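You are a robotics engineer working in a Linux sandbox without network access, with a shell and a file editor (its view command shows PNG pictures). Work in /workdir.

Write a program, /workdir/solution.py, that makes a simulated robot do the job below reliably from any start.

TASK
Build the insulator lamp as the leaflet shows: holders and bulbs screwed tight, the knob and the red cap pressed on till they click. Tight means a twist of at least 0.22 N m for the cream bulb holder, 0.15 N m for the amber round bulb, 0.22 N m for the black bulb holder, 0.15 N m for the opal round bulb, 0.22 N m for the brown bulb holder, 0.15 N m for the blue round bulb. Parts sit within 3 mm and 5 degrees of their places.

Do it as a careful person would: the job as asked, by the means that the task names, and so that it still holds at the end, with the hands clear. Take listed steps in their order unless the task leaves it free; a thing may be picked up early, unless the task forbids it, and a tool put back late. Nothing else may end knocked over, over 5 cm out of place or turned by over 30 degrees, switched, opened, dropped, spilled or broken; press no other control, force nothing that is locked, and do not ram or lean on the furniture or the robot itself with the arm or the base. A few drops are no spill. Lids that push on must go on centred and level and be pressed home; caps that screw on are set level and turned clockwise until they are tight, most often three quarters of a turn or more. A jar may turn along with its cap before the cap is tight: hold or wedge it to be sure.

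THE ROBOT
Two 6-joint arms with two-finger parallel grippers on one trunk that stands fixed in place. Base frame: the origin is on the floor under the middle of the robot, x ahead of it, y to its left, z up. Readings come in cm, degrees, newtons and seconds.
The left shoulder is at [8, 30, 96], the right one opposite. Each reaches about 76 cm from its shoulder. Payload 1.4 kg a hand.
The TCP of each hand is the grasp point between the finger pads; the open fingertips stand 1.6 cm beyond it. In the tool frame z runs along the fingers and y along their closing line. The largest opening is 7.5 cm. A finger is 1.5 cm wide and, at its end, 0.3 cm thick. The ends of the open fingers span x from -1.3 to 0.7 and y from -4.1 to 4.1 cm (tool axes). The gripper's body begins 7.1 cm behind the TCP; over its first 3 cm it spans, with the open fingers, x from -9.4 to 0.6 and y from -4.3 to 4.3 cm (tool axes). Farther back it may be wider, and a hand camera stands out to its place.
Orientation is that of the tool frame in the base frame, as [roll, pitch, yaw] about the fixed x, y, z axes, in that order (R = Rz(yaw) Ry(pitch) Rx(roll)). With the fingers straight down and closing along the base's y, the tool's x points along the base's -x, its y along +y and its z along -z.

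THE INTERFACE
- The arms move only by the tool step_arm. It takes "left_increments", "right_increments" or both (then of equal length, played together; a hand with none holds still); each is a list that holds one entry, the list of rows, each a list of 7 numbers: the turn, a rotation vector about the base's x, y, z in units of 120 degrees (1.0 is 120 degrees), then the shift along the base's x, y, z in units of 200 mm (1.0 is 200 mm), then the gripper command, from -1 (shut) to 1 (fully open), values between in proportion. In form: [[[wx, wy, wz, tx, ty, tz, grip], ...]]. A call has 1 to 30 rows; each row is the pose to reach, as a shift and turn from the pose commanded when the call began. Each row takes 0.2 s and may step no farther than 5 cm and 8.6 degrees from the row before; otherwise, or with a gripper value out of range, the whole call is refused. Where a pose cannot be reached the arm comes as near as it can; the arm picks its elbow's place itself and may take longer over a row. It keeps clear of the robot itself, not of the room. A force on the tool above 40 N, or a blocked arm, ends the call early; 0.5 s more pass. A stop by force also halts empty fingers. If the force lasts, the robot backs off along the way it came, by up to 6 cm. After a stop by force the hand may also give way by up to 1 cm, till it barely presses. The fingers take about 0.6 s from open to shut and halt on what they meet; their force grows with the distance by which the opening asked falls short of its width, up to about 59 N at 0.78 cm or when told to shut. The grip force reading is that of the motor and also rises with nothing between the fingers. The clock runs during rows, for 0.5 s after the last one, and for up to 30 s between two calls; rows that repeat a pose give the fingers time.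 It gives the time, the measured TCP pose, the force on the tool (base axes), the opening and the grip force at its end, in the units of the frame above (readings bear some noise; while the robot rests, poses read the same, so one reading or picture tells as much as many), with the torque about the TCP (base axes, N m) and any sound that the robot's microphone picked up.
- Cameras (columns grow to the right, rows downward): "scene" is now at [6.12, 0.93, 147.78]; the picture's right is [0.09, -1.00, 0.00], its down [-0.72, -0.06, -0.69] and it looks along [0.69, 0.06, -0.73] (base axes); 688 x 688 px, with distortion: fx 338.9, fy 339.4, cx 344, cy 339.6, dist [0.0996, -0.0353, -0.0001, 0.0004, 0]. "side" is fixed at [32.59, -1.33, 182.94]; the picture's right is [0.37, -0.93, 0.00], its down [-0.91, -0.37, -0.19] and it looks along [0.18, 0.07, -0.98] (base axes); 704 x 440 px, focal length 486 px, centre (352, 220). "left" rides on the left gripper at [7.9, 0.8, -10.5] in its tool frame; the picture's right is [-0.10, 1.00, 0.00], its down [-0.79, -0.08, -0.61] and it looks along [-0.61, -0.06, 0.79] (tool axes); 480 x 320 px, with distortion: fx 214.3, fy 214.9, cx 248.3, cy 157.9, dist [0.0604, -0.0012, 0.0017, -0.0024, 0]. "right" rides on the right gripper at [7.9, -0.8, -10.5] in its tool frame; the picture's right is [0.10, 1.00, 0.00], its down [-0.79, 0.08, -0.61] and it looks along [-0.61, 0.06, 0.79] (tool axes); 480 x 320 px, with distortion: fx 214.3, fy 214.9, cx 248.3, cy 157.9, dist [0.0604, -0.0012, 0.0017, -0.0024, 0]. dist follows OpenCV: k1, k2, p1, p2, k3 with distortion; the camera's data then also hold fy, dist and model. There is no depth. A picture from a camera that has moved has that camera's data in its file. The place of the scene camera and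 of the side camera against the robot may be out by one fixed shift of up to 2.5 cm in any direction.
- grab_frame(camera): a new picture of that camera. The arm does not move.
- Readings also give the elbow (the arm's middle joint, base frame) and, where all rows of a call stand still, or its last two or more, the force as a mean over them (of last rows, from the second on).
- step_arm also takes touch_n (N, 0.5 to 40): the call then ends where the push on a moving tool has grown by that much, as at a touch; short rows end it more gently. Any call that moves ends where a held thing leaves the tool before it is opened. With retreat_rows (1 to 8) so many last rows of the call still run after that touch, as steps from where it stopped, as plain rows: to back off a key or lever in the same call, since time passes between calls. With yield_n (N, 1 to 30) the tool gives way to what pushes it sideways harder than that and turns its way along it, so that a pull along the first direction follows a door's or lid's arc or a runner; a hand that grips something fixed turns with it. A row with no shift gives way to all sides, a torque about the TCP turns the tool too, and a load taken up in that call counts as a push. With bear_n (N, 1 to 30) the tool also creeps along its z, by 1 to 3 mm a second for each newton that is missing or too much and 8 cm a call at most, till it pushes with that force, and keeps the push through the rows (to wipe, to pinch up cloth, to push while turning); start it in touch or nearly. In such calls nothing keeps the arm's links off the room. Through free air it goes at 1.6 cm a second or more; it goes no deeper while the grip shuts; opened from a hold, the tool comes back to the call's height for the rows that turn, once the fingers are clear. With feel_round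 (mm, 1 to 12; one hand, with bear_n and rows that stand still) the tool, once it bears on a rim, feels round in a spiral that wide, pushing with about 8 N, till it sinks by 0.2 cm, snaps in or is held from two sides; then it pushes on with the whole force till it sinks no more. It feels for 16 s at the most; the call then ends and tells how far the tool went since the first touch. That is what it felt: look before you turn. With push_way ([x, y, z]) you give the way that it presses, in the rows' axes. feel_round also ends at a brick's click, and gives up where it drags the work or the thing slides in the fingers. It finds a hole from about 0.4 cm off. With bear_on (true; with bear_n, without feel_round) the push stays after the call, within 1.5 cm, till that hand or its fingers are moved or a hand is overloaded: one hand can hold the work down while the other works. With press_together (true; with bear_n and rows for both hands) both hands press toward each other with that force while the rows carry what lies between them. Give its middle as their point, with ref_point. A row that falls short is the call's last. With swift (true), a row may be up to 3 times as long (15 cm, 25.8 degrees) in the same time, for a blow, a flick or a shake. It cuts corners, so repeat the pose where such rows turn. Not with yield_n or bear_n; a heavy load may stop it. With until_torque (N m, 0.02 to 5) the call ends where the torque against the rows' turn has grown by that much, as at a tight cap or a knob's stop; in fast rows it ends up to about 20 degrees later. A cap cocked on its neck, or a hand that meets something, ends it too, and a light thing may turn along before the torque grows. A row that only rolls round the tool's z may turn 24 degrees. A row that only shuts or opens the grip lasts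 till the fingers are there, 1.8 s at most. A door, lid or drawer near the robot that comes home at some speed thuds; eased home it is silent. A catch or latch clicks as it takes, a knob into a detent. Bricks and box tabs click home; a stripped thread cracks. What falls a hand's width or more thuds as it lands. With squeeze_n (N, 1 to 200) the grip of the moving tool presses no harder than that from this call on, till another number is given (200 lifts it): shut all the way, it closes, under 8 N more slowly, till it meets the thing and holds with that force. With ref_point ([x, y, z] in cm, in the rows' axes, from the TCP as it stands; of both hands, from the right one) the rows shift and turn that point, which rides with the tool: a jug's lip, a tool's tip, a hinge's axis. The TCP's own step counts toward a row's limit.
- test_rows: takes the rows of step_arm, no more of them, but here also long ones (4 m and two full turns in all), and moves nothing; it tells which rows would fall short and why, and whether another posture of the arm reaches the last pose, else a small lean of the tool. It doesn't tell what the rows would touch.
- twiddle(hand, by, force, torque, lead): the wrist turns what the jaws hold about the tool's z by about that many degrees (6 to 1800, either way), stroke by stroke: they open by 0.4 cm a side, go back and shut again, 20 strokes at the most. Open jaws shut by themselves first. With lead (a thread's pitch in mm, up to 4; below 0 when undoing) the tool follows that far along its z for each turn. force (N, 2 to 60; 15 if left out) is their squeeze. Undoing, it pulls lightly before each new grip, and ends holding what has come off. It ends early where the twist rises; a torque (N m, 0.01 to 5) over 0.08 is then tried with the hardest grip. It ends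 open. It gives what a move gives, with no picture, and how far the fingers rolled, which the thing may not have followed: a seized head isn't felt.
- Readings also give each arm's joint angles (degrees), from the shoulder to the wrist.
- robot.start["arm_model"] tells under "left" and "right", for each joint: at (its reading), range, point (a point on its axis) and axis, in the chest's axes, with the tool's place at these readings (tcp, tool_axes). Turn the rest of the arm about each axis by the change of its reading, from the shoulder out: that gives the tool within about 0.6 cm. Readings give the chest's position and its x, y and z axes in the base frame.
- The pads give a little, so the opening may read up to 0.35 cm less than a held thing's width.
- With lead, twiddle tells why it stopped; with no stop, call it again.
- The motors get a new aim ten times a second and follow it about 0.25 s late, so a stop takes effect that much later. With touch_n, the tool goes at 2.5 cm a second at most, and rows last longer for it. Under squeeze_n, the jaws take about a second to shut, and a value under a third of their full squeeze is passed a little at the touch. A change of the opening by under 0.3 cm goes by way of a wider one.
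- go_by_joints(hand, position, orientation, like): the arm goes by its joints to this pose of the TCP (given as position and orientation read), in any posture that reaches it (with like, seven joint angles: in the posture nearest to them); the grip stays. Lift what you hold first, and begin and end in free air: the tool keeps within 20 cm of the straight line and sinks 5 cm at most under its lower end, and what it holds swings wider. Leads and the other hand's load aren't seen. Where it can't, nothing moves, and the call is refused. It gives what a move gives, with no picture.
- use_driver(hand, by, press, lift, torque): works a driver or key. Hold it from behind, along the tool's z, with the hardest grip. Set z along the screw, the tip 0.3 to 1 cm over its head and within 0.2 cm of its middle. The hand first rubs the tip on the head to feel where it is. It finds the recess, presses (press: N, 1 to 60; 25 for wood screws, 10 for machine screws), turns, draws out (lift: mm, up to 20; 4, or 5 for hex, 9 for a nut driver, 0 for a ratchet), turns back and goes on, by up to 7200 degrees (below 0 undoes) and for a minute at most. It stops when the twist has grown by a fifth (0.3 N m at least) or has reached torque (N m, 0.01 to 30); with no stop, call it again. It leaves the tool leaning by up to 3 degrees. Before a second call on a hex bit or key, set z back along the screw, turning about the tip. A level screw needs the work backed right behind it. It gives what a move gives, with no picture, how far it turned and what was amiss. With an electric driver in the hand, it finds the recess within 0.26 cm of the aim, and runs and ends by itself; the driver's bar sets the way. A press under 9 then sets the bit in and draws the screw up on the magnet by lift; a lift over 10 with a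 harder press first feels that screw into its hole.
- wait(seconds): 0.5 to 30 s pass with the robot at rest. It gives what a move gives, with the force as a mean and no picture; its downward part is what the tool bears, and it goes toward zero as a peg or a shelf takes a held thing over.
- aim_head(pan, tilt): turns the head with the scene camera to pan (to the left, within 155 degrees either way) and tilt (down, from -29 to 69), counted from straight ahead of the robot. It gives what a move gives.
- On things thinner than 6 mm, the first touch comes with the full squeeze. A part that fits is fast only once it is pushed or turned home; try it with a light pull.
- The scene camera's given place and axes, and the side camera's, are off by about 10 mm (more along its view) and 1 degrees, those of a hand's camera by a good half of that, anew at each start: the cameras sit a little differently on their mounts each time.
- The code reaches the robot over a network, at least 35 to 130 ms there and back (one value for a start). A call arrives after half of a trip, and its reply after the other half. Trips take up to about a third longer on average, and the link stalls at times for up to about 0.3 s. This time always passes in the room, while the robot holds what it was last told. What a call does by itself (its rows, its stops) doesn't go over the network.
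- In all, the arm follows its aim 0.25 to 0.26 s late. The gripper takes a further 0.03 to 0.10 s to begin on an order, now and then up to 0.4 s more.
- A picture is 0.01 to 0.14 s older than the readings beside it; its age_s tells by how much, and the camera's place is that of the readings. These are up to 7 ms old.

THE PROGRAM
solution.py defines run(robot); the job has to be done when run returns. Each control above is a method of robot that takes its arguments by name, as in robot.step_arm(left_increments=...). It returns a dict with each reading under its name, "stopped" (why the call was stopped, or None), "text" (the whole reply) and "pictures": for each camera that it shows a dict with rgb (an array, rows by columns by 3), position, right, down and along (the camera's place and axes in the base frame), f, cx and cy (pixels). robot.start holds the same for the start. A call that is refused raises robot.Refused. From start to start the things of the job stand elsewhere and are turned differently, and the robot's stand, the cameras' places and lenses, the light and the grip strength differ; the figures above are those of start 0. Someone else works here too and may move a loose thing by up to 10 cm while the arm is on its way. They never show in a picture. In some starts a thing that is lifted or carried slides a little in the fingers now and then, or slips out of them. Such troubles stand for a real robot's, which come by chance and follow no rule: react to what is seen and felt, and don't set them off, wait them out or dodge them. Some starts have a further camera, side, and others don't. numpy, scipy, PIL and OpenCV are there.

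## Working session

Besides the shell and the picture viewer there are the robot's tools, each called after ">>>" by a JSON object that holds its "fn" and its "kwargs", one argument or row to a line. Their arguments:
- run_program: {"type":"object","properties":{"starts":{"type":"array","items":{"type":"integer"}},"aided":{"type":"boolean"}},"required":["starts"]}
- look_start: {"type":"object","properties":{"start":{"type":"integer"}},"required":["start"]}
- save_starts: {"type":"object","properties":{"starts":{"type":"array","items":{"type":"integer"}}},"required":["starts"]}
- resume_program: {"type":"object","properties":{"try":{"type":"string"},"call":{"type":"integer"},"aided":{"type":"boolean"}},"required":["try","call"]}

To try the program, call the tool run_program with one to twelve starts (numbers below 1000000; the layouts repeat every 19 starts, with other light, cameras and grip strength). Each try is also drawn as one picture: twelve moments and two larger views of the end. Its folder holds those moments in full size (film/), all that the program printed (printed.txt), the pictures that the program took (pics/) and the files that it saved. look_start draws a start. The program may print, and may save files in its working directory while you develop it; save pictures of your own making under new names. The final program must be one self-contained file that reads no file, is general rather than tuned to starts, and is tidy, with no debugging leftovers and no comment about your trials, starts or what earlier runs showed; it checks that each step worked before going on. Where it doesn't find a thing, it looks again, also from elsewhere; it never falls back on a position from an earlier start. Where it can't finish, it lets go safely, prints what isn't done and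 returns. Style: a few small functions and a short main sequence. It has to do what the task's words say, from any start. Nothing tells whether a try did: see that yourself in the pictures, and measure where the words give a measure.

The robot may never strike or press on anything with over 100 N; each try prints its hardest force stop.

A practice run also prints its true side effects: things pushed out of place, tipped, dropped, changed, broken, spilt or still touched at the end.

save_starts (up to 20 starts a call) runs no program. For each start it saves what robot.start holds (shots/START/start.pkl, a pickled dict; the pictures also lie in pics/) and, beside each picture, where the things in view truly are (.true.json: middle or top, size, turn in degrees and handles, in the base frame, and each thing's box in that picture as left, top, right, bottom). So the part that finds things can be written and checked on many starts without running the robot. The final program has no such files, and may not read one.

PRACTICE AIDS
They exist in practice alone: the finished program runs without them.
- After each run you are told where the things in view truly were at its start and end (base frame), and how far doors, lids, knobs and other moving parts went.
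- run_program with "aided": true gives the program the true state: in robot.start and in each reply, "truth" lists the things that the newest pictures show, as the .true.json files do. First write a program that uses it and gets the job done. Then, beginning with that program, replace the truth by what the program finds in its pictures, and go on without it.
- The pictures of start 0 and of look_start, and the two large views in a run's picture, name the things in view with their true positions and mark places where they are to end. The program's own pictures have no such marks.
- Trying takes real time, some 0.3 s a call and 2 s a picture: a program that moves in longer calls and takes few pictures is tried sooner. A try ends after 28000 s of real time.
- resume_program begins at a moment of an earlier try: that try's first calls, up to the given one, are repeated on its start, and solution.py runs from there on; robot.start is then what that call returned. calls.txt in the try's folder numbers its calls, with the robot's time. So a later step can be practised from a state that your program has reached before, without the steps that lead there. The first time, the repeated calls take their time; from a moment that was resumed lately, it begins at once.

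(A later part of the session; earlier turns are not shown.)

```bash
cd /workdir && cat dev/u32.py; ls runs/027_start212 runs/027_start212/film; cmp solution.py runs/sol027.py && echo same
```

```text
import sys,glob,json,os,cv2,numpy as np
run=sys.argv[1]; B=dict(zip(range(200,212),[(42.3,14.6),(53,10),(53.6,5.6),(58,5.7),(55.1,-5.8),(56.7,.4),(52.7,-1),(51.3,12.7),(51.1,8.4),(63,10),(48.3,-1.6),(56.2,10.8)]))
tiles=[]
for s,b in B.items():
    d=f'runs/{run}_start{s}'; im=cv2.imread(sorted(glob.glob(d+'/film/*.png'))[-1])
    js=sorted(glob.glob(d+'/pics/*_scene.json'),key=lambda f:int(os.path.basename(f).split('_')[0]))[-1]; c=json.load(open(js))
    p=np.array([*b,84])-c['position']; x,y,z=(p@c[k] for k in('right','down','along')); k=im.shape[0]/688; ox=(im.shape[1]-im.shape[0])/2
    u,v=int((c["cx"]+c["f"]*x/z)*k+ox),int((c['cy']+c['f']*y/z)*k); r=int(58*k)
    t=cv2.resize(im[v-r:v+r,u-int(r*1.2):u+int(r*1.2)],(420,350),interpolation=cv2.INTER_CUBIC); cv2.putText(t,str(s),(5,22),0,.8,(0,0,255),2); tiles.append(t)
cv2.imwrite('/tmp/ends.png',np.vstack([np.hstack(tiles[i:i+4]) for i in(0,4,8)]))
runs/027_start212:
calls.txt
film
film.png
pics
printed.txt
solution.py

runs/027_start212/film:
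00_0s.png
01_53s.png
02_110s.png
03_170s.png
04_270s.png
05_406s.png
06_627s.png
07_861s.png
08_1067s.png
09_1247s.png
10_1544s.png
11_1783s.png
same
```

```bash
cd /workdir && sed -e 's/B=dict.*/B={212:(48,10),213:(47.7,11.4),214:(56.8,1.2),215:(67.6,10.9),216:(51.1,-5.5),217:(57.9,15),218:(43,0),219:(42,15),221:(51.2,7.8),222:(58.2,5.4),226:(51.3,12.8),227:(51.1,8.4)}/' dev/u32.py > dev/u34.py && python dev/u34.py 027
```

```text
(no output)
```

View /tmp/ends.png

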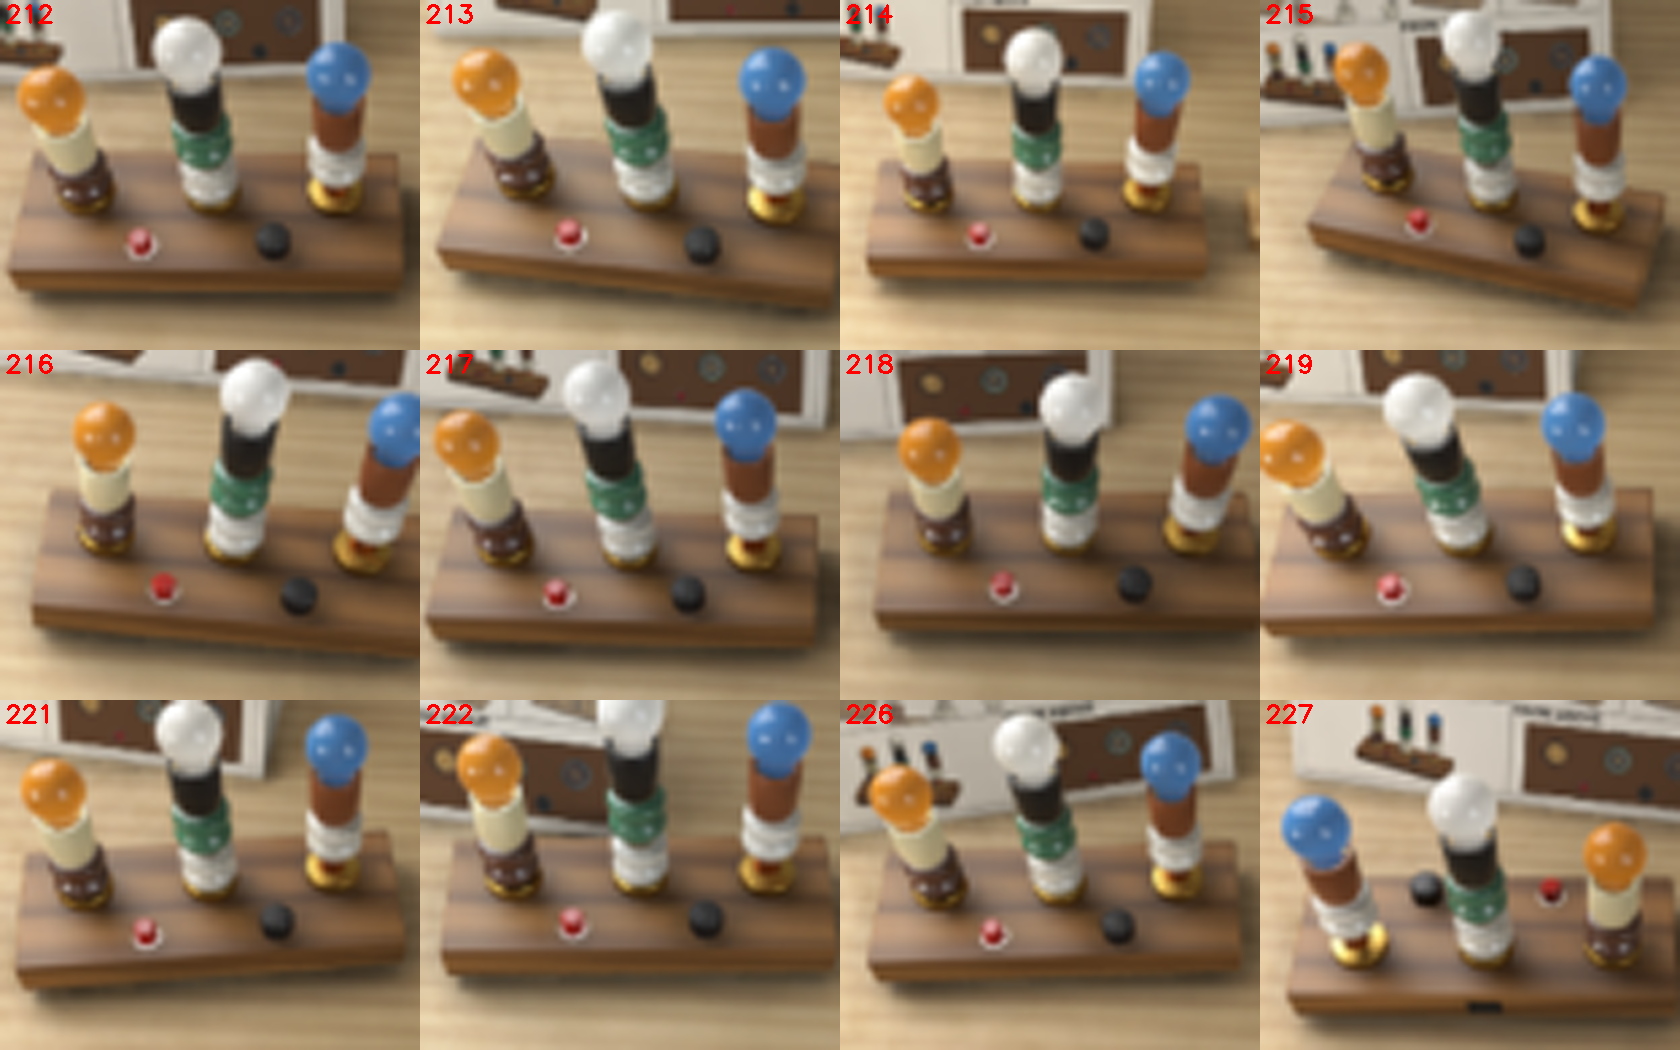

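```bash
cd /workdir && cat dev/u33.py; for s in 212 213 214 215; do echo == $s; cat runs/027_start$s/printed.txt; done; head -12 runs/027_start212/calls.txt; for s in 212 213 214 215 216 217 218 219 221 222 226 227; do echo -n "$s: "; grep -c aim_head runs/027_start$s/calls.txt; done; grep -n "def glance" -A22 solution.py
```

```text
"sheet of the hand pictures just before given scene glances: u33.py RUN:CALL:N ..."
import sys,glob,os,cv2,numpy as np
rows=[]
for a in sys.argv[1:]:
    run,c,n=a.split(':'); fs=sorted((int(os.path.basename(f).split('_')[0]),f) for f in glob.glob(f'/workdir/runs/{run}/pics/*.png') if 'scene' not in f and 'side' not in f)
    fs=[x for x in fs if x[0]<int(c)][-int(n):]; r=[]
    for k,f in fs:
        im=cv2.imread(f); cv2.putText(im,f'{run[-3:]} #{k}',(5,20),0,.6,(0,0,255),2); r.append(im)
    rows+=r
while len(rows)%4: rows.append(rows[0]*0)
cv2.imwrite('/tmp/s.png',np.vstack([np.hstack(rows[i:i+4]) for i in range(0,len(rows),4)]))
== 212
Trouble: the brass cup is not between the fingers
The lamp is built.
== 213
Trouble: the steel collar is not between the fingers
The lamp is built.
== 214
Trouble: the red cap is not between the fingers
The lamp is built.
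== 215
Trouble: the black knob is not between the fingers
Trouble: the hand does not get to the white insulator
The lamp is built.
1 3.6 s step_arm
2 7.2 s step_arm
3 8.5 s aim_head
4 8.7 s grab_frame
5 32.4 s step_arm
6 32.5 s grab_frame
7 35.8 s step_arm
8 36.0 s grab_frame
9 40.3 s step_arm
10 40.5 s grab_frame
11 44.0 s step_arm
12 44.1 s grab_frame
212: 1
213: 1
214: 1
215: 1
216: 1
217: 1
218: 1
219: 1
221: 1
222: 1
226: 1
227: 1
1339:    def glance(self):
1340-        """Takes stock with the head camera."""
1341-        if self.busy:
1342-            park(self.busy)
1343-        picture = self.robot.grab_frame(camera="scene")["pictures"]["scene"]
1344-        self.head = self.head or Camera(self.belief, camera_pose(picture), [1.6, 1.6, 1.8, 0.8, 0.8, 0.8])
1345-        view = View(picture, self.head, self.things())
1346-        view.balance(CELLS[self.bench.bare] if self.bench else CELLS[26:50, 36:96].reshape(-1, 3))
1347-        view.track_all([thing for thing in self.things() if not thing.parent])
1348-        locate(view, self.base, self.rack)
1349-        locate(view, self.rack, self.base)
1350-        self.bench = self.bench or Bench(view)
1351-        self.doubt(view)
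1352-        self.search(view)
1353-        self.bench = Bench(view)
1354-        return view
1355-
1356-
1357-# Where a hand looks from: its heading from the shoulder, distance, height, turn and tilt.
1358-LOOKOUTS = [(-25, 30, 22, 0, 0), (5, 32, 20, -35, 10), (-50, 36, 20, 35, 15), (-25, 40, 21, 0, 35), (0, 26, 19, 10, -12), (-60, 32, 19, -10, -5)]
1359-
1360-
1361-def look_round(arm):
```

```bash
cd /workdir && for s in 212 213 214 215 216 217 218 219 221 222 226 227; do echo -n "$s: "; ls runs/027_start$s/pics | grep 'scene.png' | cut -d_ -f1 | sort -n | tr '\n' ' '; echo; done
```

```text
212: 000 005 043 117 
213: 000 005 040 270 
214: 000 005 040 078 
215: 000 005 040 088 377 
216: 000 005 041 
217: 000 005 040 
218: 000 005 042 
219: 000 005 040 157 
221: 000 005 040 067 
222: 000 005 040 217 273 
226: 000 005 040 
227: 000 005 041 
```

```bash
cd /workdir && python dev/u33.py 027_start212:117:2 027_start213:270:2 027_start214:78:2 027_start215:88:2 027_start215:377:4
```

```text
(no output)
```

View /tmp/s.png

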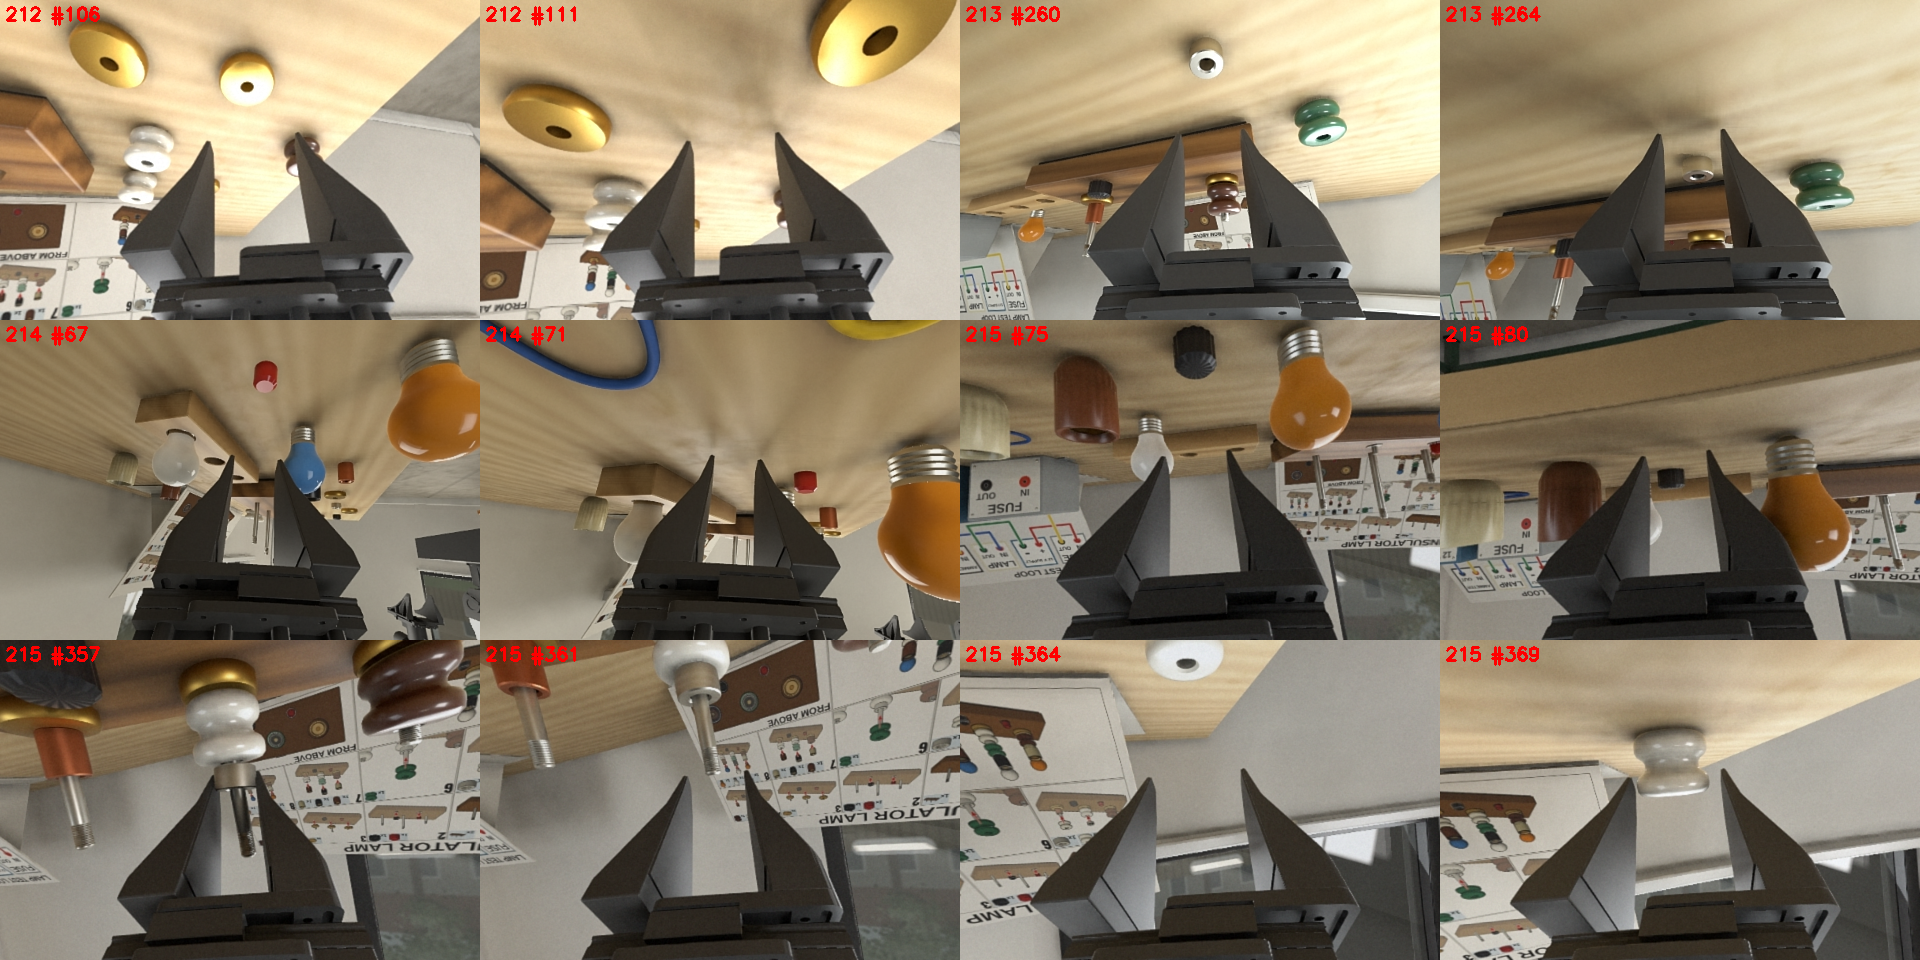

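```bash
cd /workdir && cmp solution.py runs/027_start227/solution.py && echo "identical to the file that ran"; grep -n "print(" solution.py; grep -niE "\bopen\(|pickle|truth|imwrite|np\.save|np\.load|TODO|debug|trial|layout|earlier run" solution.py; grep -nE "^\s*#|  # " solution.py | grep -v -- "-----" | head -40
```

```text
identical to the file that ran
1013:def footprint(T, solid, berth=0.0):
1027:        boxes = [OWN_BODY] + [footprint(seat_of(cell, step), SHAPES[kind_of(step.name)]) for step in built]
1030:            boxes += [footprint(thing.pose(), solid, berth) for solid in thing.solids if thing not in leave_out]
1882:            print(f"Trouble: {trouble}")
1892:    print("Not done: " + ", ".join(f"{step.name} ({step.peg})" for step in to_do) if to_do else "The lamp is built.")
17:# The leaflet in its order: each part, its peg, and the height of its foot above the base when it is home.
655:# Redness, blueness and brightness against the table, then how widely each of them varies.
673:# The share of its outline that a part of each kind shows as clear edges.
859:# Each joint's N m for a degree that it is sent beyond its place, and how far that may be before it counts as blocked.
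1114:# Heights above a part's foot at which the pads may take it, the better one first.
1357:# Where a hand looks from: its heading from the shoulder, distance, height, turn and tilt.
1598:# How far above its seat a part stops until it is pressed or screwed.
1601:# Where a peg is felt for, away from the shoulder and across; a part that misses it skids away from the shoulder.
```

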